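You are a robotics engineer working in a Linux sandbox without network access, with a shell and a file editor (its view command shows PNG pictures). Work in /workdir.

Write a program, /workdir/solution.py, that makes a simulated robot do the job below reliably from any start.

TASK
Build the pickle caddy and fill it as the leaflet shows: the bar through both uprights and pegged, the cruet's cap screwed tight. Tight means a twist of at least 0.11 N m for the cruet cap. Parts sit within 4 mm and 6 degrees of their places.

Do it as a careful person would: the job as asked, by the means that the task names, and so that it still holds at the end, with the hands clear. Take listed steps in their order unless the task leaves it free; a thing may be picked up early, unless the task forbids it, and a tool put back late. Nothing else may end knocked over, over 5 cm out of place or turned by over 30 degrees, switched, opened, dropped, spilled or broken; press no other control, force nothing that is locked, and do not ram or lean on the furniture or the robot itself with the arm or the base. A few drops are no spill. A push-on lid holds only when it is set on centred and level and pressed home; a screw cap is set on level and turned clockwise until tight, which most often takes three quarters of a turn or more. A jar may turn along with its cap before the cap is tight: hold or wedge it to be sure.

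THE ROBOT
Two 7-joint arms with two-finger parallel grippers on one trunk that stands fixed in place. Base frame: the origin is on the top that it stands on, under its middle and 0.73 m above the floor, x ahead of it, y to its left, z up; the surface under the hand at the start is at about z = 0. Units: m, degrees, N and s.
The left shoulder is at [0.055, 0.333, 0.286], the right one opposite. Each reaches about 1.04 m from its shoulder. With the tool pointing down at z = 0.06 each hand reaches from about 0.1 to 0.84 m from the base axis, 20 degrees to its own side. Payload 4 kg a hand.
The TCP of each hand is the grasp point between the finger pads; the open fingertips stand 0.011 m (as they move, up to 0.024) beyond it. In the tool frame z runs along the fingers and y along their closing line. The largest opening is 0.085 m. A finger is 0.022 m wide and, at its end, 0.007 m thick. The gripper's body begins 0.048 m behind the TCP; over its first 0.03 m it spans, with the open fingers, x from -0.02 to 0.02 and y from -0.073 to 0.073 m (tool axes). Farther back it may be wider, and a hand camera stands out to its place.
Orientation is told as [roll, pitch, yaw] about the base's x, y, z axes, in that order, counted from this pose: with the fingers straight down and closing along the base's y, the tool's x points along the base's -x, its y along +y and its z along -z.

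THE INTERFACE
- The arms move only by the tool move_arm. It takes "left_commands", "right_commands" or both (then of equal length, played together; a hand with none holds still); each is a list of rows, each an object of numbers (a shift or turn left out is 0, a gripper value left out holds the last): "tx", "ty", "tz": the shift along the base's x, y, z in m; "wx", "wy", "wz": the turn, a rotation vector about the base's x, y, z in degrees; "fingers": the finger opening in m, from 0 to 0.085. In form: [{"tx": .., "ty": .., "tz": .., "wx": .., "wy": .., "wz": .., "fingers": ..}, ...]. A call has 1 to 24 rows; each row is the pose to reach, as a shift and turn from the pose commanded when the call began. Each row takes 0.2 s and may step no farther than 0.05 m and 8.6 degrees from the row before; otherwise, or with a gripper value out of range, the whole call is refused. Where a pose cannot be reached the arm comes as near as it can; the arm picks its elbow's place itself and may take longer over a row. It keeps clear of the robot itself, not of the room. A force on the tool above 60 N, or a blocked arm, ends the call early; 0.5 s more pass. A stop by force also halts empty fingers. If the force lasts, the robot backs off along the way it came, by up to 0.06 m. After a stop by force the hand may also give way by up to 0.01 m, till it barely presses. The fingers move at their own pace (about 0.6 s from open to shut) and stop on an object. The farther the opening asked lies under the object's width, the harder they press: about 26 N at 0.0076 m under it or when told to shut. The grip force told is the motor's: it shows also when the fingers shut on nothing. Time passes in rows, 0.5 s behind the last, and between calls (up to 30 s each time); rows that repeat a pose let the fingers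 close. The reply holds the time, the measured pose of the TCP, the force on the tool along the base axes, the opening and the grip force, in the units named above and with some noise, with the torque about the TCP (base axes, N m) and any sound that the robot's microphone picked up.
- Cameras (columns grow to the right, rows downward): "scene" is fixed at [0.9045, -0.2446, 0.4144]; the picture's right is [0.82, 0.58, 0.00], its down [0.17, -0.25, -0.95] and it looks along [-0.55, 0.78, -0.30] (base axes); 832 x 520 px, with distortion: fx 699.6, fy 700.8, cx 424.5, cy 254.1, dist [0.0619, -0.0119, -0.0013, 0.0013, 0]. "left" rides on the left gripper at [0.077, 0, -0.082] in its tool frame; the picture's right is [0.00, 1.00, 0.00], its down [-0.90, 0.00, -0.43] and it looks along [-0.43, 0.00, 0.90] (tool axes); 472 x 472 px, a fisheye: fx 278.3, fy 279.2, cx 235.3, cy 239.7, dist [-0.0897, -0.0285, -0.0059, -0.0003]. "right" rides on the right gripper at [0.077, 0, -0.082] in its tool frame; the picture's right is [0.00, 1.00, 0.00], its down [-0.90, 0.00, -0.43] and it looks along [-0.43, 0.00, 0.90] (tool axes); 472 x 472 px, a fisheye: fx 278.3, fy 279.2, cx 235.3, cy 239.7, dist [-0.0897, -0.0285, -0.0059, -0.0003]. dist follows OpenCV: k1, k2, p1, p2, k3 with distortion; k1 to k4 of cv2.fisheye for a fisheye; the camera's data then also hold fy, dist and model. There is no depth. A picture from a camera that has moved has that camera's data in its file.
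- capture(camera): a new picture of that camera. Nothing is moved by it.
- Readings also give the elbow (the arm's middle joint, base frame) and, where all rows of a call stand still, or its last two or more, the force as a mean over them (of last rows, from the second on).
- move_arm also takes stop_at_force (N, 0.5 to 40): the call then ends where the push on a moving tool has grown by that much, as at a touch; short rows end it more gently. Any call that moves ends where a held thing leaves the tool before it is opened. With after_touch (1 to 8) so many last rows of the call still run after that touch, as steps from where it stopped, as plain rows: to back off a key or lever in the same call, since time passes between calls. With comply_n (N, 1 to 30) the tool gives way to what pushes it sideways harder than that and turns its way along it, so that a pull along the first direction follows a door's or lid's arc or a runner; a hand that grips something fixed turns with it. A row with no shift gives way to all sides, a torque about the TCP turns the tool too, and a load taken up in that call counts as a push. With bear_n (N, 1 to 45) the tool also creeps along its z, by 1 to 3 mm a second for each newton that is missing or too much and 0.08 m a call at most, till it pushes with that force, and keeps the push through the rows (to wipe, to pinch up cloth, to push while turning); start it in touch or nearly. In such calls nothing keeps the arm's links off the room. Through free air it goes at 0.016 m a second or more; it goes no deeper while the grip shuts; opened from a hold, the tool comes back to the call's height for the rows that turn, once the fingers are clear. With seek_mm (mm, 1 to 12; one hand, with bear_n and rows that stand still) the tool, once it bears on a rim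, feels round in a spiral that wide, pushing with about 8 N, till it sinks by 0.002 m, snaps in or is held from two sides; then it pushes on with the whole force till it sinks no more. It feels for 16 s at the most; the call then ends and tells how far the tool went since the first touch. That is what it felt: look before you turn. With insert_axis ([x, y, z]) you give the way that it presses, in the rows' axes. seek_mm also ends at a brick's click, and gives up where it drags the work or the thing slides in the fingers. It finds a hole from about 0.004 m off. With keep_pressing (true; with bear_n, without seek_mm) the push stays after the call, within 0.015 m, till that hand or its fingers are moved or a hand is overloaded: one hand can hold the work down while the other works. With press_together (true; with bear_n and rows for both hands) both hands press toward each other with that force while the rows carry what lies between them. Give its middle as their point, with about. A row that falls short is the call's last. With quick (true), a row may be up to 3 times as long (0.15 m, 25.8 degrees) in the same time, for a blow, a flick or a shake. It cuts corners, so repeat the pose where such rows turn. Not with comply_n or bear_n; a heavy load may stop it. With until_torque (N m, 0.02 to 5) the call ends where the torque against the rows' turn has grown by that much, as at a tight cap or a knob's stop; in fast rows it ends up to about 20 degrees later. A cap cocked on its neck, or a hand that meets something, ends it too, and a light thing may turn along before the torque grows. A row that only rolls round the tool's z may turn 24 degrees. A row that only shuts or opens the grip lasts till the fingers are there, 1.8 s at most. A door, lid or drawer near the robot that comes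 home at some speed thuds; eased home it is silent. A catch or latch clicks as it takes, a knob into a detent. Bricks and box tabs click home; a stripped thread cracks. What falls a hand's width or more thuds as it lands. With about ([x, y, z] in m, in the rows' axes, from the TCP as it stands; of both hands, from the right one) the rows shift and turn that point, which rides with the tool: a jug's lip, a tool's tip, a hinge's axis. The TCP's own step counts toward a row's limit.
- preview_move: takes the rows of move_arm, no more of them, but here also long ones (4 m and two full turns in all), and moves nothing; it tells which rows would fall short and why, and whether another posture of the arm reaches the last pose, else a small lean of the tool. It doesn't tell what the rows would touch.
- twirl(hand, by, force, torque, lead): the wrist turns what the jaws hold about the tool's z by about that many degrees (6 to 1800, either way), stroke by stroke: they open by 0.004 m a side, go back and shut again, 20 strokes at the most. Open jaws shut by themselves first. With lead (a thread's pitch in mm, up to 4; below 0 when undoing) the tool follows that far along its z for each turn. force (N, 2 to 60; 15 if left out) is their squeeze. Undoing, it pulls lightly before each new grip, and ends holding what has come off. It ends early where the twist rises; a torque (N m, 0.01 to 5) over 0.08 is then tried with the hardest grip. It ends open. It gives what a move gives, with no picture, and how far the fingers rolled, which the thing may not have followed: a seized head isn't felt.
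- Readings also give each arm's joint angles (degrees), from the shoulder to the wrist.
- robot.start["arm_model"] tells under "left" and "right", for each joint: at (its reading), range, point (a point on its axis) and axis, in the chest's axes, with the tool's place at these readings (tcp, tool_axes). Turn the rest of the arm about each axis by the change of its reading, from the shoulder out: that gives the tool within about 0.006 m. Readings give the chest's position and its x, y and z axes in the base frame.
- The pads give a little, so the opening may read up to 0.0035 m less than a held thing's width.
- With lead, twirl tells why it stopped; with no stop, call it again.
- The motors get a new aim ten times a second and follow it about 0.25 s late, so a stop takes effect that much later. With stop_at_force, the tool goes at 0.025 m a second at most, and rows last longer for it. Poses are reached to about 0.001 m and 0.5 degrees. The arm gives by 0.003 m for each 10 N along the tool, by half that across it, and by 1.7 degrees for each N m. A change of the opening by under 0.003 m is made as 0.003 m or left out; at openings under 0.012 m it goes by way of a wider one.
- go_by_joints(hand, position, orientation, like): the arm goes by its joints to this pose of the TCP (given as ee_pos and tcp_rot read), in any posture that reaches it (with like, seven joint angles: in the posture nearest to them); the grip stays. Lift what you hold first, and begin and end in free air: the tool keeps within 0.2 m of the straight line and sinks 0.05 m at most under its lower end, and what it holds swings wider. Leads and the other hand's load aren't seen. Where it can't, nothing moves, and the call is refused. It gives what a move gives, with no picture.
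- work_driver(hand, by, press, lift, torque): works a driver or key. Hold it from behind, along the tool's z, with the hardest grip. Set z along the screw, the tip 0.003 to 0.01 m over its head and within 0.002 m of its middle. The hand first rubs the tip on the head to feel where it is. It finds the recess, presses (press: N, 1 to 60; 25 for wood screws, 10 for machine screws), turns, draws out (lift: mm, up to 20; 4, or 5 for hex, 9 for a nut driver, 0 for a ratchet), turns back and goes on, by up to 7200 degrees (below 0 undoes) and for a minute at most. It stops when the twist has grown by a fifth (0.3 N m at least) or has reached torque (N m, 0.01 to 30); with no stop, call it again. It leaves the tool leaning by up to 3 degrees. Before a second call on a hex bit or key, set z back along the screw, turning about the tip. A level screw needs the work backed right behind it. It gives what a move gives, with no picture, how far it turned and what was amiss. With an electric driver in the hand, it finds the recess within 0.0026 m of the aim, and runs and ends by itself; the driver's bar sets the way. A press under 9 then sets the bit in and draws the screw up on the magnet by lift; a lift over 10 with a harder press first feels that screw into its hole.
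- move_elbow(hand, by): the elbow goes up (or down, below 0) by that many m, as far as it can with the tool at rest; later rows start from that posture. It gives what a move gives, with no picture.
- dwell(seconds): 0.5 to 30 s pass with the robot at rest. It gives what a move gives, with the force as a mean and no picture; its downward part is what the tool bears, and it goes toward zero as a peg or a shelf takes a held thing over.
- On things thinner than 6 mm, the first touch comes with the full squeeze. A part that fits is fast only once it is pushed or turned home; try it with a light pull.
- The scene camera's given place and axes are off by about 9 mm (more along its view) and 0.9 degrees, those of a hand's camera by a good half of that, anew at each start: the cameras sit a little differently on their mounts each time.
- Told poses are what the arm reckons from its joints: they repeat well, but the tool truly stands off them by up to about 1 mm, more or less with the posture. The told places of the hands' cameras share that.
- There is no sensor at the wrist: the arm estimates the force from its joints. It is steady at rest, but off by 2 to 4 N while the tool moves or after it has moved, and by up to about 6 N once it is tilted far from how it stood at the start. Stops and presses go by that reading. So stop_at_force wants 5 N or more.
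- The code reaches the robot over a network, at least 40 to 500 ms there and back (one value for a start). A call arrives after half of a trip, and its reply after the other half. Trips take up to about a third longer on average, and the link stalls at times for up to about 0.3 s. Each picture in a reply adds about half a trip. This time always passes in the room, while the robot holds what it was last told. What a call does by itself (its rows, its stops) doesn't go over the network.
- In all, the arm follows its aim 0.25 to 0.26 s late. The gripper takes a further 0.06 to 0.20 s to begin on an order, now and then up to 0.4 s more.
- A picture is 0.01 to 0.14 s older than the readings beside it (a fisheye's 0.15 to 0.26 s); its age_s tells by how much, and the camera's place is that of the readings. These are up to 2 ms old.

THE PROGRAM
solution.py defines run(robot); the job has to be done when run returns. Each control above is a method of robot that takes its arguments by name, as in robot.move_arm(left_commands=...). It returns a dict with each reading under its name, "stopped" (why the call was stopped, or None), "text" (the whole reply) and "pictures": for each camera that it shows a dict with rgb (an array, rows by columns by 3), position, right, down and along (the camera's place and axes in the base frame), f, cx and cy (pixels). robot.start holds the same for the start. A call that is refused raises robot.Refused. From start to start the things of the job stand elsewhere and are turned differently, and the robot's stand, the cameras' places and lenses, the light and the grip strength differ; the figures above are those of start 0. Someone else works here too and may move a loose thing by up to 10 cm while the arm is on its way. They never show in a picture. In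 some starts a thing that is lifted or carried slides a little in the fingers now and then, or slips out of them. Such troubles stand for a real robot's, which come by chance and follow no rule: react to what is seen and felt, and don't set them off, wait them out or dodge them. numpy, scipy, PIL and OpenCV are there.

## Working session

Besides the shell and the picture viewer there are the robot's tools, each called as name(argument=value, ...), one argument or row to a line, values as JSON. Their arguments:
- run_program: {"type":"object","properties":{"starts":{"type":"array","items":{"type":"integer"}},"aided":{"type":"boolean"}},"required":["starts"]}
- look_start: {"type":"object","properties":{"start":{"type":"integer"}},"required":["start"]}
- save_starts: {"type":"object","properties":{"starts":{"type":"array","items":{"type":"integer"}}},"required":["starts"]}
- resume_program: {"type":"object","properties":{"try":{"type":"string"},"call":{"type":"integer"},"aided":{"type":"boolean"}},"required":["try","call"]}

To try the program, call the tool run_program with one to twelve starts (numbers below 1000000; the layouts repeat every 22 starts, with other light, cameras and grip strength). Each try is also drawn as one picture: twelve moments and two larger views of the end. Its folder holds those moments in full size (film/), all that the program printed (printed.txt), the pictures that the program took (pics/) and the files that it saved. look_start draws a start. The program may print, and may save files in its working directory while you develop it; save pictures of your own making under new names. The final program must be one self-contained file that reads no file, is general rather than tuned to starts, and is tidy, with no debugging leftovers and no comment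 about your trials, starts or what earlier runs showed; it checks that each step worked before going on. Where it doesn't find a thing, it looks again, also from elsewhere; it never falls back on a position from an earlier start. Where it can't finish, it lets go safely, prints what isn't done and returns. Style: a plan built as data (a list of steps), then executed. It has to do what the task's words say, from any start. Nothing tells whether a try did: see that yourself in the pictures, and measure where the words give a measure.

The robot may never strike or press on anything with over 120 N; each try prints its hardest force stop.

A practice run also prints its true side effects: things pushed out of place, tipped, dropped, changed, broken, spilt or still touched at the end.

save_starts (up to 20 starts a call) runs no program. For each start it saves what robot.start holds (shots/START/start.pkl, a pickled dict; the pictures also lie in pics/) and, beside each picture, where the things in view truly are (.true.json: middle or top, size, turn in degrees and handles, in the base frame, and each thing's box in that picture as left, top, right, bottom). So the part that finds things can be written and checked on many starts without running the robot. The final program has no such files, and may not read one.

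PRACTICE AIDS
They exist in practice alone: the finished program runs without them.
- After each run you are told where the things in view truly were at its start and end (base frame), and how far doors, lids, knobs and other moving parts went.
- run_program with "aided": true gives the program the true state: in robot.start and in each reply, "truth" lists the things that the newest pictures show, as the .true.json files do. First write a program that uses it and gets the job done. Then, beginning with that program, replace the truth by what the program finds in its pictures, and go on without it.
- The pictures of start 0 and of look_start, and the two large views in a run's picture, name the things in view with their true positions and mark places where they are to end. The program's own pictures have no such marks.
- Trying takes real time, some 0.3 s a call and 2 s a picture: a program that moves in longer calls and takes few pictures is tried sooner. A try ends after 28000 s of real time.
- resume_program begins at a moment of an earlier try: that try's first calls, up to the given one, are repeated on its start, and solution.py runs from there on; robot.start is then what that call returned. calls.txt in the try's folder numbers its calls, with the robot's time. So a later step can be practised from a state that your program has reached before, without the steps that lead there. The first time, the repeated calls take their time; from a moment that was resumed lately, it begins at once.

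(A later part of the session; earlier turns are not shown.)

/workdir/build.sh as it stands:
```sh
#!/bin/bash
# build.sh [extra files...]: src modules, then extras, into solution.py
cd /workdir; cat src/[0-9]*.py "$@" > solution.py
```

```bash
cd /workdir; cat src/58_hand.py src/50_arm.py
```

```text
# ---------------------------------------------------------------- a hand and its load

TOUCH = 7
SAG = 22 * MM  # the room that is left under a load, as it may slide down in the fingers
BRINK = 90 * MM  # the strip along the table's edge from which a dropped part could fall to the floor


def aligned(thing, target):
    """The target pose, spun as far as the thing's symmetry allows toward how it is turned now."""
    if thing.solid.round:
        return frame(target[:3, 3], swing(thing.pose[:3, 2], target[:3, 2]) @ thing.pose[:3, :3])
    return min((target @ frame(rotation=turn(spin * Z)) for spin in (0, np.pi)),
               key=lambda pose: gap_between(pose, thing.pose)[1])


class Hand:
    """An arm that moves among known things, and the load that it holds."""

    def __init__(self, robot, side):
        self.arm, self.things, self.seats = Arm(robot, side), {}, {}
        self.load = self.grip = self.in_hand = self.as_taken = self.taken_from = None

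    @property
    def slide(self):
        """How far the load has slid down in the fingers."""
        return (self.arm.pose @ (self.as_taken - self.in_hand))[2, 3]

    def others(self, thing):
        return [other for other in self.things.values() if other is not thing]

    def follow(self):
        """Keeps the load's pose up with the hand, and notices when it has slipped out."""
        if self.load is None:
            return
        self.load.pose = self.arm.pose @ self.in_hand
        if self.arm.opening < (self.grip.width - 5) * MM:
            self.load.pose = landed(self.load, self.others(self.load))
            name, self.load = self.load.name, None
            raise Trouble(f"the {name} slipped out of the fingers")

    def move(self, goal, step=45 * MM, **options):
        """Goes straight to the goal; tells whether nothing stopped the hand."""
        finished = self.arm.move(goal, step, **options)
        self.follow()
        return finished

    def travel(self, goal, opening=None):
        """Goes to the goal over whatever is in the way."""
        for _ in range(2):
            body = [hand_points(frame(), width) for width in {self.arm.opening, opening or self.arm.opening}]
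            if self.load:
                load = carry(self.in_hand, self.load.solid.skin)
                body += [load, load - SAG * self.arm.pose[2, :3], load - SAG * goal[2, :3]]
            self.arm.play(rows_through(route(self.arm.pose, goal, np.vstack(body), self.others(self.load))), opening)
            self.follow()
            distance, angle = gap_between(self.arm.pose, goal)
            if distance < 4 * MM and angle < 3 * DEG:
                return
            if self.arm.stopped or norm(self.arm.force) > 12:
                break
        raise Trouble("the hand did not get to its goal")

    def tool_for(self, target):
        """The tool's pose that has the load at the target."""
        return aligned(self.load, target) @ inverse(self.in_hand)

    def come_down(self, thing, tool):
        """Goes the last bit of the way to that pose on the thing, feeling for what may be in the way."""
        self.move(backed(tool, 0.8 * APPROACH))
        self.move(tool, 5 * MM, stop_at_force=TOUCH + 1)
        if gap_between(self.arm.pose, tool)[0] > 3.5 * MM:
            raise Trouble(f"the hand was held up on its way to the {thing.name}")

    def close_on(self, thing, grip):
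        self.arm.set_opening((grip.width - 8) * MM)
        if not -4.5 < self.arm.opening / MM - grip.width < 2.5:
            self.arm.set_opening(grip.opening)
            raise Trouble(f"the fingers did not close on the {thing.name} as they should")
        self.load, self.grip, self.taken_from = thing, grip, thing.pose
        self.in_hand = self.as_taken = inverse(self.arm.pose) @ thing.pose
        self.seats.pop(thing.name, None)

    def leave_edge(self):
        """Brings a load that hangs near the table's edge farther in while it is still low, if there is room."""
        wanting = self.load.centre[0] + BRINK - self.things["table"].pose[0, 3]
        if wanting < 15 * MM:
            return
        body, others = np.vstack([hand_points(self.arm.pose, self.arm.opening), self.load.skin]), self.others(self.load)
        for share, aside in itertools.product((1, 0.6), (0, 0.5, -0.5, 1, -1)):
            shift = share * wanting * (aside * Y - X) + 12 * MM * Z
            free = all(gaps(body + part * shift, others).min() > 9 * MM for part in (0.25, 0.5, 0.75, 1))
            if free and strain(shifted(self.arm.pose, shift)) < np.inf:
                self.move(shifted(self.arm.pose, shift), 12 * MM)
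                return

    def carry_to(self, tool):
        """Draws the load gently up and out of what it stands in, and brings it to that pose of the tool."""
        self.move(shifted(self.arm.pose, 24 * MM * Z), 6 * MM)
        if self.load.solid.round:
            self.leave_edge()
        self.travel(tool)

    def let_go(self, retreat=APPROACH):
        self.load = None
        self.arm.set_opening((self.grip.width + 9) * MM)
        goal = backed(self.arm.pose, retreat)
        if retreat and not self.move(goal, 15 * MM):
            self.move(goal, 15 * MM)

    def put_down(self, goal):
        """Lowers the load from just above the goal till it touches, and leaves it there."""
        self.move(shifted(self.tool_for(goal), 20 * MM * Z), 10 * MM)
        self.move(shifted(self.tool_for(goal), -(6 * MM + self.slide) * Z), 2 * MM, stop_at_force=TOUCH)
        self.let_go()

    def press(self, force, poses):
        """Plays the poses while the tool bears down with that force."""
        self.arm.play(poses, bear_n=force, insert_axis=[0.0, 0.0, -1.0])
        self.follow()

    def ease_off(self):
        """Takes the push off the tool."""
        for _ in range(3):
            if self.arm.force[2] > 3.5:
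                self.move(shifted(self.arm.pose, 0.3 * MM * self.arm.force[2] * Z))

    def recover(self):
        """Puts back whatever the hand still holds, and lifts the hand clear."""
        if not self.load:
            self.move(backed(self.arm.pose, 30 * MM), 15 * MM)
        elif self.load.name in self.seats:
            self.let_go()
        else:
            self.move(shifted(self.arm.pose, (25 * MM + self.slide) * Z), 8 * MM)
            self.travel(shifted(self.taken_from @ inverse(self.in_hand), 25 * MM * Z))
            self.put_down(self.taken_from)

    def withdraw(self):
        """Leaves the hand empty and clear of the work."""
        try:
            self.recover()
        except Trouble:
            if self.load:
                self.move(shifted(self.arm.pose, -self.load.centre[2] * Z), 3 * MM, stop_at_force=TOUCH)
                self.let_go()
        self.move(shifted(self.arm.pose, max(0.28 - self.arm.pose[2, 3], 0) * Z), 25 * MM)
# ---------------------------------------------------------------- moving an arm

POINTING_DOWN = np.diag([-1.0, 1.0, -1.0])
SHUT, WIDE_OPEN = 1 * MM, 85 * MM


def tool_axes(yaw, lean=(0, 0, 0)):
    return turn(lean) @ turn(yaw * Z) @ POINTING_DOWN


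def backed(tool, distance):
    return shifted(tool, -distance * tool[:3, 2])


def mirrored(pose):
    mirror = np.diag([1, -1, 1, 1])
    return mirror @ pose @ mirror


def gap_between(a, b):
    """The distance and the angle between two poses."""
    return norm(b[:3, 3] - a[:3, 3]), norm(turn_vector(b[:3, :3] @ a[:3, :3].T))


def line(start, end, step=45 * MM, angle=8 * DEG):
    """Poses along the straight way from start (left out) to end."""
    distance, rotation = gap_between(start, end)
    count = max(1, int(np.ceil(max(distance / step, rotation / angle))))
    shift, spin = end[:3, 3] - start[:3, 3], turn_vector(end[:3, :3] @ start[:3, :3].T)
    return [frame(start[:3, 3] + shift * k / count, turn(spin * k / count) @ start[:3, :3])
            for k in range(1, count + 1)]


def rows_through(poses, step=45 * MM, angle=8 * DEG):
    """Evenly paced poses along a chain of poses, the first left out; they halt at its sharp corners."""
    rows, passed = [poses[0]], []
    for pose in (pose for a, b in zip(poses, poses[1:]) for pose in line(a, b, step / 6, angle / 6)):
        distance, rotation = gap_between(rows[-1], pose)
        chord = unit(pose[:3, 3] - rows[-1][:3, 3])
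        cut = max((norm(np.cross(chord, other[:3, 3] - rows[-1][:3, 3])) for other in passed), default=0)
        if distance > step or rotation > angle or cut > 3 * MM:
            rows.append(passed[-1])
            passed = []
        passed.append(pose)
    rows.append(poses[-1])
    paced = []
    for before, row, after in zip(rows, rows[1:], rows[2:]):
        arriving, leaving = row[:3, 3] - before[:3, 3], after[:3, 3] - row[:3, 3]
        sharp = norm(arriving) > 15 * MM and angle_between(arriving, leaving) > 40 * DEG
        paced += [row, row] if sharp else [row]
    return paced + line(rows[-2], rows[-1], 0.4 * step)


class Arm:
    """The readings and the moves of one arm. The right one is told as seen in a mirror, where it is a left one."""

    def __init__(self, robot, side):
        self.robot, self.side = robot, side
        self.signs = np.ones(6) if side == "left" else np.array([1, -1, 1, -1, 1, -1])
        self.note(robot.start)

    def note(self, reply):
        def read(name):
            return np.array(reply[f"{self.side}_{name}"], float)

        shift, spin = np.split(self.signs, 2)
        rotation = Rotation.from_euler("xyz", spin * read("tcp_rot"), degrees=True).as_matrix()
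        self.pose = frame(shift * read("ee_pos"), rotation @ POINTING_DOWN)
        self.force, self.torque = shift * read("wrist_force"), spin * read("torque")
        self.opening, self.squeeze, self.stopped = float(read("opening")), float(read("grip_force")), reply["stopped"]

    def _commands(self, poses, opening):
        rows = []
        for pose in poses:
            step = np.r_[pose[:3, 3] - self.pose[:3, 3], turn_vector(pose[:3, :3] @ self.pose[:3, :3].T) / DEG]
            rows.append(dict(zip(("tx", "ty", "tz", "wx", "wy", "wz"), map(float, self.signs * step))))
            if opening is not None:
                rows[-1]["fingers"] = float(np.clip(opening, 0, WIDE_OPEN))
        return {f"{self.side}_commands": rows}

    def play(self, poses, opening=None, **options):
        """Plays the poses as rows; tells whether all of them ran."""
        while poses:
            rows, poses = poses[:24], poses[24:]
            self.note(self.robot.move_arm(**self._commands(rows, opening), **options))
            if self.stopped:
                return False
            if poses:
                poses = line(self.pose, poses[0]) + poses[1:]
        return True

    def move(self, pose, step=45 * MM, opening=None, **options):
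        return self.play(line(self.pose, pose, step), opening, **options)

    def set_opening(self, opening):
        self.play([self.pose], opening)

    def take_posture(self, pose, joints):
        """Goes to the pose by the joints, in the posture nearest to these angles."""
        angles = Rotation.from_matrix(pose[:3, :3] @ POINTING_DOWN).as_euler("xyz", degrees=True)
        position, orientation = np.split(self.signs * np.r_[pose[:3, 3], angles], 2)
        self.note(self.robot.go_by_joints(hand=self.side, position=position.tolist(), orientation=orientation.tolist(),
                                          like=joints))

    def raise_elbow(self):
        self.note(self.robot.move_elbow(hand=self.side, by=0.1))

    def rest(self, seconds=0.5):
        self.note(self.robot.dwell(seconds=seconds))
```

```bash
cd /workdir; ./build.sh dev/trace.py; wc -l solution.py; python3 -m pyflakes solution.py 2>&1 | head
```

```text
2494 solution.py
python3.13: No module named pyflakes
```

run_program(
  starts=[139,121,142,143,147,149,153,157,159,161],
  aided=true,
)

```text
start 139: the program ran to its end; ended at 1036 s after 612 calls; force stops 0; side effects: none; picture: runs/046_start139/film.png
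truly, at the start (base frame, m): caddy base middle [0.363, 0.609, 0.024], turned -95.0 degrees; white pickle crock middle [0.253, 0.405, 0.038], turned -65.0 degrees; blue pickle crock middle [0.492, 0.935, 0.033], turned -23.0 degrees; soy cruet middle [0.294, 0.21, 0.037], turned -93.0 degrees; chilli shaker middle [0.302, 0.898, 0.052], turned 142.0 degrees; caddy upright middle [0.39, 0.4, 0.085], turned 90.0 degrees; locking peg middle [0.42, 0.31, 0.038], turned 90.0 degrees; caddy upright middle [0.39, 0.8, 0.085], turned 90.0 degrees; locking peg middle [0.42, 0.89, 0.038], turned 90.0 degrees; carrying bar middle [0.218, 0.691, 0.02], turned -89.0 degrees; white crock lid middle [0.305, 0.284, 0.025], turned -93.0 degrees; blue crock lid middle [0.198, 0.863, 0.025], turned -175.0 degrees; cruet cap middle [0.151, 0.297, 0.014], turned -119.0 degrees; pickle caddy leaflet middle [0.046, 0.649, 0.133], turned 89.0 degrees; black board middle [0.32, 0.6, 0.015], turned 90.0 degrees; teal t-shirt middle [0.278, -0.14, 0.022], its own corners (two of the hem, then the upper outer ends) [[0.329, -0.117, 0.003], [0.274, -0.146, 0.002], [0.246, -0.078, 0.001], [0.322, -0.255, 0.002]], the middle of its top edge [0.233, -0.175, 0.002], 22% lying open
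truly, at the end (base frame, m): caddy base middle [0.364, 0.61, 0.024], turned -95.0 degrees; white pickle crock middle [0.332, 0.649, 0.044], turned -163.0 degrees; blue pickle crock middle [0.325, 0.577, 0.044], turned 11.0 degrees; soy cruet middle [0.404, 0.642, 0.055], turned 144.0 degrees; chilli shaker middle [0.397, 0.57, 0.058], turned 98.0 degrees; caddy upright middle [0.356, 0.521, 0.091], turned 85.0 degrees; locking peg middle [0.355, 0.512, 0.154], turned 85.0 degrees; caddy upright middle [0.372, 0.698, 0.091], turned 85.0 degrees; locking peg middle [0.373, 0.708, 0.154], turned 85.0 degrees; carrying bar middle [0.364, 0.61, 0.142], turned -95.0 degrees; white crock lid middle [0.331, 0.648, 0.077], turned -30.0 degrees; blue crock lid middle [0.324, 0.577, 0.077], turned 163.0 degrees; cruet cap middle [0.404, 0.642, 0.094], turned 151.0 degrees; black board middle [0.32, 0.6, 0.015], turned 90.0 degrees; teal t-shirt middle [0.278, -0.14, 0.022], its own corners (two of the hem, then the upper outer ends) [[0.329, -0.117, 0.003], [0.274, -0.146, 0.002], [0.246, -0.078, 0.001], [0.322, -0.255, 0.002]], the middle of its top edge [0.233, -0.175, 0.002], 22% lying open; folded yellow t-shirt middle [0.335, -0.445, 0.031], turned 91.0 degrees
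the caddy is built and filled

start 121: the program ran to its end; ended at 990 s after 648 calls; force stops 0; side effects: none; picture: runs/046_start121/film.png
truly, at the start (base frame, m): caddy base middle [0.341, 0.6, 0.024], turned 91.0 degrees; white pickle crock middle [0.491, 0.632, 0.033], turned 32.0 degrees; blue pickle crock middle [0.298, 0.772, 0.038], turned -29.0 degrees; soy cruet middle [0.455, 0.216, 0.037], turned -67.0 degrees; chilli shaker middle [0.358, 0.904, 0.052], turned -159.0 degrees; caddy upright middle [0.395, 0.401, 0.085], turned 91.0 degrees; locking peg middle [0.427, 0.312, 0.038], turned 91.0 degrees; caddy upright middle [0.386, 0.801, 0.085], turned 91.0 degrees; locking peg middle [0.414, 0.892, 0.038], turned 91.0 degrees; carrying bar middle [0.211, 0.598, 0.02], turned 91.0 degrees; white crock lid middle [0.303, 0.233, 0.023], turned -4.0 degrees; blue crock lid middle [0.215, 0.787, 0.025], turned 173.0 degrees; cruet cap middle [0.164, 0.355, 0.021], turned 170.0 degrees; pickle caddy leaflet middle [0.045, 0.6, 0.133], turned 90.0 degrees; folded yellow t-shirt middle [0.335, -0.445, 0.031], turned 91.0 degrees; folded yellow t-shirt middle [0.325, -0.449, 0.01], turned 89.0 degrees
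truly, at the end (base frame, m): caddy base middle [0.34, 0.604, 0.024], turned 91.0 degrees; white pickle crock middle [0.377, 0.569, 0.044], turned 78.0 degrees; blue pickle crock middle [0.375, 0.64, 0.044], turned -27.0 degrees; soy cruet middle [0.304, 0.567, 0.055], turned -160.0 degrees; chilli shaker middle [0.304, 0.64, 0.058], turned -165.0 degrees; caddy upright middle [0.342, 0.515, 0.091], turned 91.0 degrees; locking peg middle [0.341, 0.506, 0.154], turned 91.0 degrees; caddy upright middle [0.339, 0.693, 0.091], turned 91.0 degrees; locking peg middle [0.337, 0.703, 0.154], turned 91.0 degrees; carrying bar middle [0.34, 0.605, 0.142], turned 91.0 degrees; white crock lid middle [0.376, 0.568, 0.077], turned 77.0 degrees; blue crock lid middle [0.375, 0.641, 0.077], turned 170.0 degrees; cruet cap middle [0.304, 0.567, 0.094], turned 13.0 degrees; black board middle [0.321, 0.6, 0.015], turned 91.0 degrees; teal t-shirt middle [0.278, -0.14, 0.022], its own corners (two of the hem, then the upper outer ends) [[0.329, -0.117, 0.003], [0.274, -0.146, 0.002], [0.246, -0.078, 0.001], [0.322, -0.255, 0.002]], the middle of its top edge [0.233, -0.175, 0.002], 22% lying open; folded yellow t-shirt middle [0.335, -0.445, 0.031], turned 91.0 degrees
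cap: the hand did not get to its goal
the caddy is built and filled

start 142: the program ran to its end; ended at 992 s after 672 calls; force stops 0; side effects: none; picture: runs/046_start142/film.png
truly, at the start (base frame, m): caddy base middle [0.391, 0.643, 0.024], turned 91.0 degrees; white pickle crock middle [0.538, 0.444, 0.035], turned 120.0 degrees; blue pickle crock middle [0.535, 0.678, 0.034], turned 76.0 degrees; soy cruet middle [0.453, 0.298, 0.049], turned 4.0 degrees; chilli shaker middle [0.396, 1.072, 0.017], turned -1.0 degrees; caddy upright middle [0.446, 0.445, 0.085], turned 91.0 degrees; locking peg middle [0.478, 0.355, 0.038], turned 91.0 degrees; caddy upright middle [0.436, 0.845, 0.085], turned 91.0 degrees; locking peg middle [0.464, 0.935, 0.038], turned 91.0 degrees; carrying bar middle [0.261, 0.64, 0.02], turned 91.0 degrees; white crock lid middle [0.293, 0.356, 0.025], turned 91.0 degrees; blue crock lid middle [0.178, 0.914, 0.013], turned -39.0 degrees; cruet cap middle [0.253, 0.46, 0.026], turned 91.0 degrees; teal t-shirt middle [0.328, -0.09, 0.022], its own corners (two of the hem, then the upper outer ends) [[0.379, -0.067, 0.003], [0.324, -0.096, 0.002], [0.296, -0.028, 0.001], [0.372, -0.205, 0.002]], the middle of its top edge [0.283, -0.125, 0.002], 22% lying open; black board middle [0.371, 0.643, 0.015], turned 91.0 degrees; pickle caddy leaflet middle [0.095, 0.65, 0.133], turned 90.0 degrees
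truly, at the end (base frame, m): caddy base middle [0.391, 0.644, 0.024], turned 91.0 degrees; white pickle crock middle [0.427, 0.609, 0.044], turned 124.0 degrees; blue pickle crock middle [0.426, 0.681, 0.044], turned 129.0 degrees; soy cruet middle [0.355, 0.606, 0.055], turned -77.0 degrees; chilli shaker middle [0.355, 0.68, 0.058], turned 107.0 degrees; caddy upright middle [0.393, 0.556, 0.091], turned 91.0 degrees; locking peg middle [0.393, 0.548, 0.154], turned 91.0 degrees; caddy upright middle [0.389, 0.733, 0.091], turned 91.0 degrees; locking peg middle [0.389, 0.746, 0.154], turned 91.0 degrees; carrying bar middle [0.391, 0.647, 0.142], turned 91.0 degrees; white crock lid middle [0.427, 0.61, 0.077], turned 137.0 degrees; blue crock lid middle [0.426, 0.681, 0.077], turned -50.0 degrees; cruet cap middle [0.355, 0.606, 0.094], turned -19.0 degrees; black board middle [0.371, 0.643, 0.015], turned 91.0 degrees; teal t-shirt middle [0.328, -0.09, 0.022], its own corners (two of the hem, then the upper outer ends) [[0.379, -0.067, 0.003], [0.324, -0.096, 0.002], [0.296, -0.028, 0.001], [0.372, -0.205, 0.002]], the middle of its top edge [0.283, -0.125, 0.002], 22% lying open; folded yellow t-shirt middle [0.385, -0.395, 0.031], turned 91.0 degrees
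the caddy is built and filled

start 143: the program ran to its end; ended at 1090 s after 653 calls; force stops 0; side effects: none; picture: runs/046_start143/film.png
truly, at the start (base frame, m): caddy base middle [0.341, 0.6, 0.024], turned 91.0 degrees; white pickle crock middle [0.491, 0.632, 0.033], turned 32.0 degrees; blue pickle crock middle [0.298, 0.772, 0.038], turned -29.0 degrees; soy cruet middle [0.455, 0.216, 0.037], turned -67.0 degrees; chilli shaker middle [0.358, 0.904, 0.052], turned -159.0 degrees; caddy upright middle [0.395, 0.401, 0.085], turned 91.0 degrees; locking peg middle [0.427, 0.312, 0.038], turned 91.0 degrees; caddy upright middle [0.386, 0.801, 0.085], turned 91.0 degrees; locking peg middle [0.414, 0.892, 0.038], turned 91.0 degrees; carrying bar middle [0.211, 0.598, 0.02], turned 91.0 degrees; white crock lid middle [0.303, 0.233, 0.023], turned -4.0 degrees; blue crock lid middle [0.215, 0.787, 0.025], turned 173.0 degrees; cruet cap middle [0.164, 0.355, 0.021], turned 170.0 degrees; pickle caddy leaflet middle [0.045, 0.6, 0.133], turned 90.0 degrees; folded yellow t-shirt middle [0.335, -0.445, 0.031], turned 91.0 degrees; folded yellow t-shirt middle [0.325, -0.449, 0.01], turned 89.0 degrees
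truly, at the end (base frame, m): caddy base middle [0.34, 0.602, 0.024], turned 91.0 degrees; white pickle crock middle [0.376, 0.566, 0.044], turned 57.0 degrees; blue pickle crock middle [0.374, 0.639, 0.044], turned -19.0 degrees; soy cruet middle [0.304, 0.565, 0.055], turned 47.0 degrees; chilli shaker middle [0.304, 0.638, 0.058], turned -176.0 degrees; caddy upright middle [0.341, 0.513, 0.091], turned 91.0 degrees; locking peg middle [0.341, 0.504, 0.154], turned 90.0 degrees; caddy upright middle [0.339, 0.691, 0.091], turned 91.0 degrees; locking peg middle [0.338, 0.702, 0.154], turned 91.0 degrees; carrying bar middle [0.339, 0.603, 0.142], turned 91.0 degrees; white crock lid middle [0.375, 0.566, 0.077], turned 89.0 degrees; blue crock lid middle [0.374, 0.639, 0.077], turned 165.0 degrees; cruet cap middle [0.304, 0.565, 0.094], turned -134.0 degrees; black board middle [0.32, 0.6, 0.015], turned 91.0 degrees; teal t-shirt middle [0.278, -0.14, 0.022], its own corners (two of the hem, then the upper outer ends) [[0.329, -0.117, 0.003], [0.274, -0.146, 0.002], [0.246, -0.078, 0.001], [0.322, -0.255, 0.002]], the middle of its top edge [0.233, -0.175, 0.002], 22% lying open; folded yellow t-shirt middle [0.335, -0.445, 0.031], turned 91.0 degrees
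the caddy is built and filled

start 147: the program ran to its end; ended at 920 s after 620 calls; force stops 0; side effects: none; picture: runs/046_start147/film.png
truly, at the start (base frame, m): caddy base middle [0.39, 0.65, 0.024], turned 90.0 degrees; white pickle crock middle [0.367, 0.423, 0.038], turned 12.0 degrees; blue pickle crock middle [0.541, 0.632, 0.033], turned -60.0 degrees; soy cruet middle [0.392, 0.228, 0.023], turned -177.0 degrees; chilli shaker middle [0.349, 0.834, 0.052], turned 118.0 degrees; caddy upright middle [0.44, 0.45, 0.085], turned 90.0 degrees; locking peg middle [0.47, 0.36, 0.038], turned 90.0 degrees; caddy upright middle [0.44, 0.85, 0.085], turned 90.0 degrees; locking peg middle [0.47, 0.94, 0.038], turned 90.0 degrees; carrying bar middle [0.242, 0.671, 0.02], turned 93.0 degrees; white crock lid middle [0.489, 0.268, 0.019], turned 11.0 degrees; blue crock lid middle [0.244, 0.97, 0.025], turned -38.0 degrees; cruet cap middle [0.206, 0.353, 0.02], turned 71.0 degrees; pickle caddy leaflet middle [0.102, 0.646, 0.133], turned 90.0 degrees; teal t-shirt middle [0.328, -0.09, 0.022], its own corners (two of the hem, then the upper outer ends) [[0.379, -0.067, 0.003], [0.324, -0.096, 0.002], [0.296, -0.028, 0.001], [0.372, -0.205, 0.002]], the middle of its top edge [0.283, -0.125, 0.002], 22% lying open; black board middle [0.37, 0.65, 0.015], turned 90.0 degrees
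truly, at the end (base frame, m): caddy base middle [0.39, 0.652, 0.024], turned 90.0 degrees; white pickle crock middle [0.426, 0.616, 0.044], turned 30.0 degrees; blue pickle crock middle [0.426, 0.688, 0.044], turned -5.0 degrees; soy cruet middle [0.353, 0.615, 0.055], turned 89.0 degrees; chilli shaker middle [0.355, 0.688, 0.058], turned 109.0 degrees; caddy upright middle [0.39, 0.563, 0.091], turned 90.0 degrees; locking peg middle [0.39, 0.55, 0.154], turned 90.0 degrees; caddy upright middle [0.391, 0.739, 0.091], turned 90.0 degrees; locking peg middle [0.39, 0.748, 0.154], turned 90.0 degrees; carrying bar middle [0.39, 0.649, 0.142], turned 90.0 degrees; white crock lid middle [0.426, 0.616, 0.077], turned 62.0 degrees; blue crock lid middle [0.425, 0.688, 0.077], turned -45.0 degrees; cruet cap middle [0.353, 0.615, 0.094], turned 97.0 degrees; black board middle [0.37, 0.65, 0.015], turned 90.0 degrees; teal t-shirt middle [0.328, -0.09, 0.022], its own corners (two of the hem, then the upper outer ends) [[0.379, -0.067, 0.003], [0.324, -0.096, 0.002], [0.296, -0.028, 0.001], [0.372, -0.205, 0.002]], the middle of its top edge [0.283, -0.125, 0.002], 22% lying open; folded yellow t-shirt middle [0.385, -0.395, 0.031], turned 91.0 degrees
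the caddy is built and filled

start 149: the program ran to its end; ended at 996 s after 670 calls; force stops 0; side effects: none; picture: runs/046_start149/film.png
truly, at the start (base frame, m): caddy base middle [0.421, 0.609, 0.024], turned -111.0 degrees; white pickle crock middle [0.543, 0.427, 0.032], turned -115.0 degrees; blue pickle crock middle [0.512, 0.855, 0.038], turned 3.0 degrees; soy cruet middle [0.464, 0.233, 0.023], turned 0.0 degrees; chilli shaker middle [0.305, 0.872, 0.052], turned -175.0 degrees; caddy upright middle [0.44, 0.45, 0.085], turned 90.0 degrees; locking peg middle [0.47, 0.36, 0.038], turned 90.0 degrees; caddy upright middle [0.44, 0.85, 0.085], turned 90.0 degrees; locking peg middle [0.47, 0.94, 0.038], turned 90.0 degrees; carrying bar middle [0.26, 0.65, 0.02], turned 90.0 degrees; white crock lid middle [0.336, 0.268, 0.019], turned -175.0 degrees; blue crock lid middle [0.195, 0.935, 0.016], turned 143.0 degrees; cruet cap middle [0.178, 0.366, 0.014], turned -30.0 degrees; pickle caddy leaflet middle [0.094, 0.66, 0.133], turned 91.0 degrees; teal t-shirt middle [0.328, -0.09, 0.022], its own corners (two of the hem, then the upper outer ends) [[0.379, -0.067, 0.003], [0.324, -0.096, 0.002], [0.296, -0.028, 0.001], [0.372, -0.205, 0.002]], the middle of its top edge [0.283, -0.125, 0.002], 22% lying open; black board middle [0.37, 0.65, 0.015], turned 90.0 degrees
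truly, at the end (base frame, m): caddy base middle [0.424, 0.613, 0.024], turned -111.0 degrees; white pickle crock middle [0.404, 0.659, 0.044], turned -70.0 degrees; blue pickle crock middle [0.379, 0.592, 0.044], turned -51.0 degrees; soy cruet middle [0.47, 0.633, 0.055], turned -96.0 degrees; chilli shaker middle [0.446, 0.567, 0.058], turned 154.0 degrees; caddy upright middle [0.392, 0.53, 0.091], turned 69.0 degrees; locking peg middle [0.39, 0.52, 0.154], turned 69.0 degrees; caddy upright middle [0.455, 0.696, 0.091], turned 69.0 degrees; locking peg middle [0.459, 0.706, 0.154], turned 70.0 degrees; carrying bar middle [0.424, 0.613, 0.142], turned 70.0 degrees; white crock lid middle [0.404, 0.658, 0.077], turned -109.0 degrees; blue crock lid middle [0.379, 0.593, 0.077], turned 97.0 degrees; cruet cap middle [0.47, 0.633, 0.094], turned -165.0 degrees; black board middle [0.37, 0.65, 0.015], turned 90.0 degrees; teal t-shirt middle [0.328, -0.09, 0.022], its own corners (two of the hem, then the upper outer ends) [[0.379, -0.067, 0.003], [0.324, -0.096, 0.002], [0.296, -0.028, 0.001], [0.372, -0.205, 0.002]], the middle of its top edge [0.283, -0.125, 0.002], 22% lying open; folded yellow t-shirt middle [0.385, -0.395, 0.031], turned 91.0 degrees
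blue lid: the blue lid slipped out of the fingers
bar: the bar slipped out of the fingers
the caddy is built and filled

start 153: the program ran to its end; ended at 810 s after 563 calls; force stops 0; side effects: none; picture: runs/046_start153/film.png
truly, at the start (base frame, m): caddy base middle [0.39, 0.55, 0.024], turned 90.0 degrees; white pickle crock middle [0.347, 0.347, 0.038], turned 28.0 degrees; blue pickle crock middle [0.541, 0.803, 0.033], turned 151.0 degrees; soy cruet middle [0.474, 0.167, 0.037], turned -154.0 degrees; chilli shaker middle [0.512, 0.894, 0.052], turned -69.0 degrees; caddy upright middle [0.44, 0.35, 0.085], turned 90.0 degrees; locking peg middle [0.47, 0.26, 0.038], turned 90.0 degrees; caddy upright middle [0.44, 0.75, 0.085], turned 90.0 degrees; locking peg middle [0.47, 0.84, 0.038], turned 90.0 degrees; carrying bar middle [0.26, 0.55, 0.02], turned 90.0 degrees; white crock lid middle [0.378, 0.244, 0.025], turned -59.0 degrees; blue crock lid middle [0.288, 0.779, 0.025], turned 32.0 degrees; cruet cap middle [0.225, 0.281, 0.026], turned -48.0 degrees; black board middle [0.37, 0.55, 0.015], turned 90.0 degrees; pickle caddy leaflet middle [0.091, 0.643, 0.133], turned 88.0 degrees; teal t-shirt middle [0.328, -0.19, 0.022], its own corners (two of the hem, then the upper outer ends) [[0.379, -0.167, 0.003], [0.324, -0.196, 0.002], [0.296, -0.128, 0.001], [0.372, -0.305, 0.002]], the middle of its top edge [0.283, -0.225, 0.002], 22% lying open
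truly, at the end (base frame, m): caddy base middle [0.39, 0.551, 0.024], turned 90.0 degrees; white pickle crock middle [0.426, 0.516, 0.044], turned 40.0 degrees; blue pickle crock middle [0.427, 0.587, 0.044], turned -179.0 degrees; soy cruet middle [0.353, 0.514, 0.055], turned 120.0 degrees; chilli shaker middle [0.355, 0.587, 0.058], turned -84.0 degrees; caddy upright middle [0.39, 0.462, 0.091], turned 90.0 degrees; locking peg middle [0.39, 0.451, 0.154], turned 89.0 degrees; caddy upright middle [0.39, 0.64, 0.091], turned 90.0 degrees; locking peg middle [0.39, 0.649, 0.154], turned 90.0 degrees; carrying bar middle [0.39, 0.55, 0.142], turned 90.0 degrees; white crock lid middle [0.425, 0.516, 0.077], turned -22.0 degrees; blue crock lid middle [0.427, 0.587, 0.077], turned 56.0 degrees; cruet cap middle [0.353, 0.514, 0.094], turned -113.0 degrees; black board middle [0.37, 0.55, 0.015], turned 90.0 degrees; teal t-shirt middle [0.328, -0.19, 0.022], its own corners (two of the hem, then the upper outer ends) [[0.379, -0.167, 0.003], [0.324, -0.196, 0.002], [0.296, -0.128, 0.001], [0.372, -0.305, 0.002]], the middle of its top edge [0.283, -0.225, 0.002], 22% lying open; pickle caddy leaflet middle [0.091, 0.643, 0.133], turned 88.0 degrees
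the caddy is built and filled

start 157: the program ran to its end; ended at 1149 s after 675 calls; force stops 0; side effects: none; picture: runs/046_start157/film.png
truly, at the start (base frame, m): caddy base middle [0.358, 0.597, 0.024], turned 3.0 degrees; white pickle crock middle [0.483, 0.415, 0.035], turned -168.0 degrees; blue pickle crock middle [0.275, 0.785, 0.038], turned 90.0 degrees; soy cruet middle [0.368, 0.216, 0.037], turned 124.0 degrees; chilli shaker middle [0.299, 0.719, 0.052], turned 33.0 degrees; caddy upright middle [0.39, 0.4, 0.085], turned 90.0 degrees; locking peg middle [0.42, 0.31, 0.038], turned 90.0 degrees; caddy upright middle [0.39, 0.8, 0.085], turned 90.0 degrees; locking peg middle [0.42, 0.89, 0.038], turned 90.0 degrees; carrying bar middle [0.21, 0.6, 0.02], turned 90.0 degrees; white crock lid middle [0.233, 0.274, 0.025], turned 94.0 degrees; blue crock lid middle [0.195, 0.84, 0.025], turned 79.0 degrees; cruet cap middle [0.152, 0.353, 0.014], turned 93.0 degrees; pickle caddy leaflet middle [0.045, 0.675, 0.133], turned 90.0 degrees; black board middle [0.32, 0.6, 0.015], turned 90.0 degrees; teal t-shirt middle [0.278, -0.14, 0.022], its own corners (two of the hem, then the upper outer ends) [[0.329, -0.117, 0.003], [0.274, -0.146, 0.002], [0.246, -0.078, 0.001], [0.322, -0.255, 0.002]], the middle of its top edge [0.233, -0.175, 0.002], 22% lying open
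truly, at the end (base frame, m): caddy base middle [0.358, 0.599, 0.024], turned 3.0 degrees; white pickle crock middle [0.325, 0.563, 0.044], turned -135.0 degrees; blue pickle crock middle [0.397, 0.566, 0.044], turned 34.0 degrees; soy cruet middle [0.321, 0.633, 0.055], turned -16.0 degrees; chilli shaker middle [0.393, 0.637, 0.058], turned 10.0 degrees; caddy upright middle [0.27, 0.594, 0.091], turned 3.0 degrees; locking peg middle [0.26, 0.594, 0.154], turned -176.0 degrees; caddy upright middle [0.448, 0.604, 0.091], turned 3.0 degrees; locking peg middle [0.458, 0.605, 0.154], turned -177.0 degrees; carrying bar middle [0.359, 0.599, 0.142], turned -177.0 degrees; white crock lid middle [0.325, 0.562, 0.077], turned -177.0 degrees; blue crock lid middle [0.396, 0.566, 0.077], turned 36.0 degrees; cruet cap middle [0.321, 0.633, 0.094], turned -84.0 degrees; black board middle [0.32, 0.6, 0.015], turned 90.0 degrees; teal t-shirt middle [0.278, -0.14, 0.022], its own corners (two of the hem, then the upper outer ends) [[0.329, -0.117, 0.003], [0.274, -0.146, 0.002], [0.246, -0.078, 0.001], [0.322, -0.255, 0.002]], the middle of its top edge [0.233, -0.175, 0.002], 22% lying open; folded yellow t-shirt middle [0.335, -0.445, 0.031], turned 91.0 degrees
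the caddy is built and filled

start 159: the program ran to its end; ended at 1019 s after 631 calls; force stops 0; side effects: none; picture: runs/046_start159/film.png
truly, at the start (base frame, m): caddy base middle [0.43, 0.686, 0.024], turned 87.0 degrees; white pickle crock middle [0.541, 0.471, 0.033], turned -96.0 degrees; blue pickle crock middle [0.379, 1.023, 0.034], turned 104.0 degrees; soy cruet middle [0.346, 0.266, 0.037], turned -144.0 degrees; chilli shaker middle [0.351, 0.913, 0.052], turned -130.0 degrees; caddy upright middle [0.44, 0.45, 0.085], turned 90.0 degrees; locking peg middle [0.47, 0.36, 0.038], turned 90.0 degrees; caddy upright middle [0.44, 0.85, 0.085], turned 90.0 degrees; locking peg middle [0.47, 0.94, 0.038], turned 90.0 degrees; carrying bar middle [0.246, 0.674, 0.02], turned 104.0 degrees; white crock lid middle [0.26, 0.313, 0.025], turned -88.0 degrees; blue crock lid middle [0.266, 0.892, 0.025], turned -61.0 degrees; cruet cap middle [0.236, 0.428, 0.026], turned -158.0 degrees; pickle caddy leaflet middle [0.091, 0.626, 0.133], turned 91.0 degrees; teal t-shirt middle [0.328, -0.09, 0.022], its own corners (two of the hem, then the upper outer ends) [[0.379, -0.067, 0.003], [0.324, -0.096, 0.002], [0.296, -0.028, 0.001], [0.372, -0.205, 0.002]], the middle of its top edge [0.283, -0.125, 0.002], 22% lying open; black board middle [0.37, 0.65, 0.015], turned 90.0 degrees
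truly, at the end (base frame, m): caddy base middle [0.43, 0.688, 0.024], turned 86.0 degrees; white pickle crock middle [0.462, 0.65, 0.044], turned -95.0 degrees; blue pickle crock middle [0.468, 0.722, 0.044], turned 127.0 degrees; soy cruet middle [0.39, 0.654, 0.055], turned -133.0 degrees; chilli shaker middle [0.397, 0.726, 0.058], turned -158.0 degrees; caddy upright middle [0.424, 0.6, 0.091], turned 86.0 degrees; locking peg middle [0.424, 0.587, 0.154], turned 87.0 degrees; caddy upright middle [0.435, 0.775, 0.091], turned 86.0 degrees; locking peg middle [0.436, 0.784, 0.154], turned 87.0 degrees; carrying bar middle [0.43, 0.686, 0.142], turned 86.0 degrees; white crock lid middle [0.463, 0.649, 0.077], turned -52.0 degrees; blue crock lid middle [0.468, 0.723, 0.077], turned -45.0 degrees; cruet cap middle [0.39, 0.654, 0.094], turned 126.0 degrees; black board middle [0.37, 0.65, 0.015], turned 90.0 degrees; teal t-shirt middle [0.328, -0.09, 0.022], its own corners (two of the hem, then the upper outer ends) [[0.379, -0.067, 0.003], [0.324, -0.096, 0.002], [0.296, -0.028, 0.001], [0.372, -0.205, 0.002]], the middle of its top edge [0.283, -0.125, 0.002], 22% lying open; folded yellow t-shirt middle [0.385, -0.395, 0.031], turned 91.0 degrees
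cap: the cap is no longer where it was
the caddy is built and filled

start 161: the program ran to its end; ended at 506 s after 212 calls; force stops 0; side effects: none; picture: runs/046_start161/film.png
truly, at the start (base frame, m): caddy base middle [0.363, 0.609, 0.024], turned -95.0 degrees; white pickle crock middle [0.253, 0.405, 0.038], turned -65.0 degrees; blue pickle crock middle [0.492, 0.935, 0.033], turned -23.0 degrees; soy cruet middle [0.294, 0.21, 0.037], turned -93.0 degrees; chilli shaker middle [0.302, 0.898, 0.052], turned 142.0 degrees; caddy upright middle [0.39, 0.4, 0.085], turned 90.0 degrees; locking peg middle [0.42, 0.31, 0.038], turned 90.0 degrees; caddy upright middle [0.39, 0.8, 0.085], turned 90.0 degrees; locking peg middle [0.42, 0.89, 0.038], turned 90.0 degrees; carrying bar middle [0.218, 0.691, 0.02], turned -89.0 degrees; white crock lid middle [0.305, 0.284, 0.025], turned -93.0 degrees; blue crock lid middle [0.198, 0.863, 0.025], turned -175.0 degrees; cruet cap middle [0.151, 0.297, 0.014], turned -119.0 degrees; pickle caddy leaflet middle [0.046, 0.649, 0.133], turned 89.0 degrees; black board middle [0.32, 0.6, 0.015], turned 90.0 degrees; teal t-shirt middle [0.278, -0.14, 0.022], its own corners (two of the hem, then the upper outer ends) [[0.329, -0.117, 0.003], [0.274, -0.146, 0.002], [0.246, -0.078, 0.001], [0.322, -0.255, 0.002]], the middle of its top edge [0.233, -0.175, 0.002], 22% lying open
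truly, at the end (base frame, m): caddy base middle [0.363, 0.609, 0.024], turned -95.0 degrees; white pickle crock middle [0.253, 0.405, 0.038], turned -65.0 degrees; blue pickle crock middle [0.492, 0.935, 0.033], turned -22.0 degrees; soy cruet middle [0.294, 0.21, 0.037], turned -93.0 degrees; chilli shaker middle [0.302, 0.898, 0.052], turned 142.0 degrees; caddy upright middle [0.39, 0.4, 0.085], turned 90.0 degrees; locking peg middle [0.42, 0.31, 0.038], turned 90.0 degrees; caddy upright middle [0.39, 0.807, 0.085], turned 90.0 degrees; locking peg middle [0.42, 0.89, 0.038], turned 90.0 degrees; carrying bar middle [0.218, 0.691, 0.02], turned -89.0 degrees; white crock lid middle [0.305, 0.284, 0.025], turned -93.0 degrees; blue crock lid middle [0.198, 0.863, 0.025], turned -175.0 degrees; cruet cap middle [0.151, 0.297, 0.014], turned -119.0 degrees; teal t-shirt middle [0.278, -0.14, 0.022], its own corners (two of the hem, then the upper outer ends) [[0.329, -0.117, 0.003], [0.274, -0.146, 0.002], [0.246, -0.078, 0.001], [0.322, -0.255, 0.002]], the middle of its top edge [0.233, -0.175, 0.002], 22% lying open; black board middle [0.32, 0.6, 0.015], turned 90.0 degrees; folded yellow t-shirt middle [0.335, -0.445, 0.031], turned 91.0 degrees
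upright 1: the base is not to be seen
upright 1: the base is not to be seen
upright 1: the upright 1 is no longer where it was
upright 1: the upright 1 is no longer where it was
upright 1: the upright 1 is no longer where it was
upright 1: the base is not to be seen
upright 1: the upright 1 is no longer where it was
upright 1: the base is not to be seen
not done: upright 1, upright 2, white crock, blue crock, white lid, blue lid, cruet, cap, shaker, bar, peg 1, peg 2
```

```bash
cd /workdir; head -80 runs/046_start161/log.txt | cut -c1-220; ls runs/046_start161/pics | head -40
```

```text
  #1 move R 6  t3 (400.5 -219.1 330.0) (0.1 0.0 -0.1) F(-1.0 -0.8 -2.1) T(0.06 -0.14 -0.06) op85.1 (23 7 6 95 -1 78 163) 
  #2 move 1  t4 (206.3 781.2 275.6) (0.0 0.0 0.0) F(0.0 0.0 -0.1) T(-0.03 0.00 0.03) op85.1 (-58 24 21 82 -9 75 -100) 
  #3 move 4  t6 (300.5 849.5 279.8) (0.1 0.0 -10.2) F(0.1 0.0 0.7) T(-0.11 0.04 0.09) op85.1 (-57 38 18 58 -11 85 -98) 
  #4 dwel 0 second=0.5 t7 (300.1 849.4 280.3) (0.3 -0.1 -10.1) F(0.3 0.0 0.7) T(-0.06 0.02 0.08) op85.1 (-57 38 18 58 -11 85 -97) 
  #5 capt
  #6 move 7  t10 (330.1 620.7 280.5) (-0.2 0.0 -19.9) F(0.9 0.5 -0.7) T(-0.13 0.16 -0.01) op85.1 (-37 14 14 96 -4 71 -109) 
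  #7 dwel 0 second=0.5 t12 (330.0 621.1 280.3) (-0.4 0.0 -19.8) F(0.9 0.7 -0.7) T(-0.18 0.15 -0.02) op85.1 (-37 14 14 96 -4 71 -109) 
  #8 capt
  #9 move 11  t15 (329.7 399.6 279.3) (0.0 0.1 -90.1) F(0.1 0.4 -1.4) T(-0.19 -0.01 -0.01) op85.1 (-19 -2 -4 114 0 68 -75) 
  #10 dwel 0 second=0.5 t17 (329.7 399.8 279.2) (-0.1 0.0 -90.0) F(0.5 0.7 -1.1) T(-0.17 0.03 -0.03) op85.1 (-19 -2 -4 114 -0 68 -75) 
  #11 capt
  #12 move 5  t19 (339.9 219.7 279.9) (0.1 0.2 -110.1) F(0.0 0.9 0.2) T(-0.22 0.03 0.00) op85.1 (0 2 -22 110 1 68 -92) 
  #13 dwel 0 second=0.5 t21 (340.1 220.3 280.0) (0.2 0.1 -110.0) F(-0.8 0.4 0.3) T(-0.14 -0.09 -0.03) op85.1 (-0 2 -22 110 1 68 -92) 
  #14 capt
  #15 move 11  t25 (369.7 399.6 279.7) (0.1 -0.1 179.9) F(-0.4 -0.3 -1.0) T(-0.18 -0.11 0.07) op85.1 (-20 4 -8 108 0 68 12) 
  #16 dwel 0 second=0.5 t26 (370.1 399.7 280.0) (0.1 0.0 180.0) F(-0.2 -0.2 -0.9) T(-0.18 -0.11 0.07) op85.1 (-20 4 -8 108 0 68 12) 
  #17 capt
  #18 move 8  t29 (359.2 640.2 280.2) (0.2 -0.1 -180.0) F(0.1 -0.4 -1.0) T(-0.03 -0.03 0.04) op85.1 (-45 18 1 89 -0 72 47) 
  #19 dwel 0 second=0.5 t31 (359.6 639.7 280.5) (0.1 0.0 180.0) F(0.0 -0.6 -1.0) T(-0.01 -0.05 0.04) op85.1 (-45 18 1 90 -0 72 47) 
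  #20 capt
  #21 move 6  t34 (340.6 860.6 280.0) (0.1 0.0 180.0) F(0.6 0.2 -0.2) T(-0.10 0.10 0.13) op85.1 (-61 43 4 48 -3 89 64) 
  #22 dwel 0 second=0.5 t35 (340.8 860.2 279.6) (0.1 0.0 180.0) F(0.3 -0.3 -0.2) T(-0.07 0.04 0.08) op85.1 (-60 43 4 48 -3 89 64) 
  #23 capt
  #24 move 12  t39 (279.9 950.0 259.7) (-2.9 -14.7 100.0) F(0.3 1.2 -1.7) T(-0.15 0.20 0.01) op85.1 (-73 41 -10 58 14 68 142) 
  #25 dwel 0 second=0.5 t41 (279.8 950.0 260.1) (-3.0 -14.8 100.1) F(0.2 1.2 -1.6) T(-0.14 0.20 0.00) op85.1 (-73 41 -10 58 14 68 142) 
  #26 capt
  #27 move 9  t47 (376.0 687.4 244.4) (0.2 -0.1 112.2) F(0.0 0.7 0.1) T(-0.21 0.00 0.01) op85.1 (-56 27 -12 84 6 70 111) 
  #28 dwel 0 second=0.5 t49 (375.9 687.9 244.1) (0.2 0.0 112.2) F(0.2 0.7 0.3) T(-0.20 0.02 0.02) op85.1 (-57 27 -12 84 6 70 111) 
  #29 capt
  #30 move 16  t53 (355.2 611.7 244.4) (-0.1 0.1 -142.4) F(0.4 -0.5 -0.5) T(0.07 0.05 -0.03) op85.1 (-37 17 9 99 -3 65 9) 
  #31 dwel 0 second=0.5 t55 (355.2 611.9 244.3) (-0.1 0.1 -142.5) F(0.4 -0.3 -0.5) T(0.05 0.01 -0.02) op85.1 (-37 17 9 98 -3 65 9) 
  #32 capt
  #33 move 16  t60 (433.8 611.6 243.7) (0.1 0.1 -37.9) F(0.3 0.9 0.3) T(-0.33 0.14 0.05) op85.1 (-18 26 28 88 -13 70 -93) 
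  #34 dwel 0 second=0.5 t61 (433.7 611.6 243.8) (0.1 0.0 -38.0) F(0.3 1.0 0.3) T(-0.34 0.14 0.05) op85.1 (-18 26 28 88 -13 70 -93) 
  #35 capt
SURVEY table (-981.0 0.0 -15.0) T0.0
    board (323.0 601.2 6.0) T0.0
    base (397.1 637.5 24.0) T0.0 err(34.1 28.5 0.0) trueT0 yawerr-89.9
    leaflet (-25.2 647.8 76.8) T54.0
    upright 1 (369.1 792.7 85.0) T0.4 err(-20.9 -7.3 0.0) trueT0 yawerr-67.9
    upright 2 (392.7 401.5 85.0) T0.3 err(2.7 1.5 -0.0) trueT0 yawerr-3.0
    bar (219.6 689.2 20.0) T90.0 err(1.6 -1.8 -0.0) trueT0 yawerr0.1
    shaker (300.9 896.7 52.0) T0.0 err(-1.1 -1.3 -0.0) trueT0
    cruet (298.6 221.8 39.0) T14.7 err(4.6 11.8 2.0) trueT0
    blue lid (197.9 862.3 25.0) T0.0 err(-0.1 -0.7 0.0) trueT0
    blue crock (490.8 934.2 29.6) T19.4 err(-1.2 -0.8 -3.4) trueT17
    white crock (255.6 405.6 38.0) T0.0 err(2.6 0.6 -0.0) trueT0
    white lid (309.0 284.5 25.0) T0.0 err(4.0 0.5 -0.0) trueT0
    cap (157.2 297.8 14.0) T0.0 err(6.2 0.8 -0.0) trueT0
    peg 1 (421.7 888.5 38.0) T0.3 err(1.7 -1.5 -0.0) trueT0 yawerr8.2
    peg 2 (423.5 315.6 38.0) T0.1 err(3.5 5.6 -0.0) trueT0 yawerr0.7 sc(26 20 19 23 18 22) cpu32
==== STEP upright 1 call 35 t61
FIND_STRAYS set()
  #36 move 6  t92 (369.2 792.0 224.4) (-0.1 -0.1 -49.5) F(0.0 1.1 -0.4) T(-0.30 -0.09 0.10) op85.1 (-43 38 26 70 -16 76 -63) 
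  #37 dwel 0 second=0.5 t94 (369.0 792.5 224.8) (0.0 0.0 -49.4) F(0.5 0.2 0.0) T(-0.18 0.02 0.09) op85.1 (-43 38 26 70 -16 76 -63) 
  #38 capt
  #39 move 14  t98 (369.2 793.2 225.2) (-0.2 -0.1 -150.6) F(-0.5 0.5 -0.3) T(-0.22 -0.02 0.05) op85.1 (-55 37 2 69 -1 74 28) 
  #40 dwel 0 second=0.5 t100 (369.4 793.1 225.2) (-0.1 -0.2 -150.5) F(-0.3 0.5 -0.3) T(-0.25 0.02 0.04) op85.1 (-55 37 3 69 -1 74 28) 
  #41 capt
LOCATE 0.51 upright 1 (396.7 799.3 85.0) T1.1 err(6.7 -0.7 -0.0) trueT0 yawerr3.1 sc(28 66 14 63 18 37) cpu4
TAKE upright 1 cost0.4 grip[0, 0, 125] tilt1 roll-40>56
  #42 move 8  t107 (398.3 797.9 186.2) (-1.0 0.3 -86.8) F(-0.1 -0.3 -1.6) T(-0.07 0.00 0.07) op74.4 (-45 43 18 67 -12 72 -31) 
  #43 dwel 0 second=0.5 t109 (398.0 798.1 186.7) (-1.0 0.4 -86.9) F(0.1 0.7 -1.2) T(-0.24 0.02 0.11) op74.4 (-45 42 18 67 -12 72 -31) 
  #44 capt
  #45 move 1  t111 (398.4 799.6 176.3) (-1.7 0.5 -85.9) F(0.7 -1.0 -1.1) T(0.01 0.04 0.15) op74.4 (-44 44 18 68 -12 71 -32) 
  #46 move 8 stop_a=8 t113 (397.0 798.8 136.8) (-1.2 0.8 -85.9) F(0.5 0.6 0.2) T(-0.25 0.09 0.09) op74.4 (-44 45 18 72 -12 65 -31) 
  #47 move 1  t115 (396.2 799.2 137.7) (-1.8 0.7 -86.0) F(-1.6 -0.6 1.1) T(-0.22 0.27 0.06) op56.2 (-44 46 18 71 -12 66 -32) 
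TAKE upright 1 (395.5 800.0 85.0) T1.6 err(5.5 -0.0 0.0) trueT0 yawerr3.9 sc(63 32) cpu0
  #48 move 4  t117 (397.1 799.7 162.0) (-1.4 0.8 -85.9) F(0.1 0.6 -1.9) T(-0.18 0.01 0.12) op56.2 (-44 44 18 70 -12 69 -32) 
  #49 move 17  t121 (309.2 644.5 181.5) (0.3 -0.2 174.9) F(-0.6 0.3 -1.0) T(-0.25 -0.05 0.14) op56.2 (-57 21 -7 105 3 54 54) 
  #50 dwel 0 second=0.5 t123 (309.1 644.6 182.4) (0.3 -0.1 174.9) F(-0.5 0.4 -0.6) T(-0.23 -0.06 0.11) op56.2 (-57 21 -7 105 3 54 54) 
  #51 capt
SEE_BASE base (397.1 637.5 24.0) T0.0 err(34.1 28.5 0.0) trueT0 yawerr-89.9 sc(10 15 14 13 12 13) cpu2
FIND_BASE 
  #52 move 3  t127 (309.3 645.2 240.0) (0.2 0.0 174.9) F(0.7 -0.4 -1.5) T(-0.10 0.09 0.09) op56.2 (-57 17 -7 99 2 64 55) 
  #53 move 9  t130 (378.3 683.6 243.5) (0.0 0.0 112.0) F(0.4 0.2 -1.9) T(-0.08 -0.14 0.07) op56.2 (-60 27 -19 85 9 70 108) 
  #54 dwel 0 second=0.5 t131 (378.1 683.6 243.5) (0.0 -0.1 111.5) F(-0.1 -0.1 -1.5) T(-0.02 -0.19 0.05) op56.2 (-60 27 -19 85 9 70 109) 
  #55 capt
  #56 move 16  t136 (357.7 607.5 244.0) (0.0 0.2 -143.4) F(-0.1 0.5 -1.7) T(-0.14 -0.08 0.16) op56.2 (-43 17 0 99 -0 64 7) 
  #57 dwel 0 second=0.5 t137 (357.6 607.4 243.9) (0.0 0.2 -143.4) F(0.0 0.4 -1.7) T(-0.13 -0.08 0.16) op56.2 (-43 17 0 99 -0 64 7) 
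000_left.json
000_left.png
000_right.json
000_right.png
000_scene.json
000_scene.png
006_left.json
006_left.png
010_left.json
010_left.png
014_left.json
014_left.png
017_left.json
017_left.png
021_left.json
021_left.png
025_left.json
025_left.png
028_left.json
028_left.png
032_left.json
032_left.png
036_left.json
036_left.png
040_left.json
040_left.png
044_left.json
044_left.png
048_left.json
048_left.png
052_left.json
052_left.png
056_left.json
056_left.png
065_left.json
065_left.png
070_left.json
070_left.png
074_left.json
074_left.png
```

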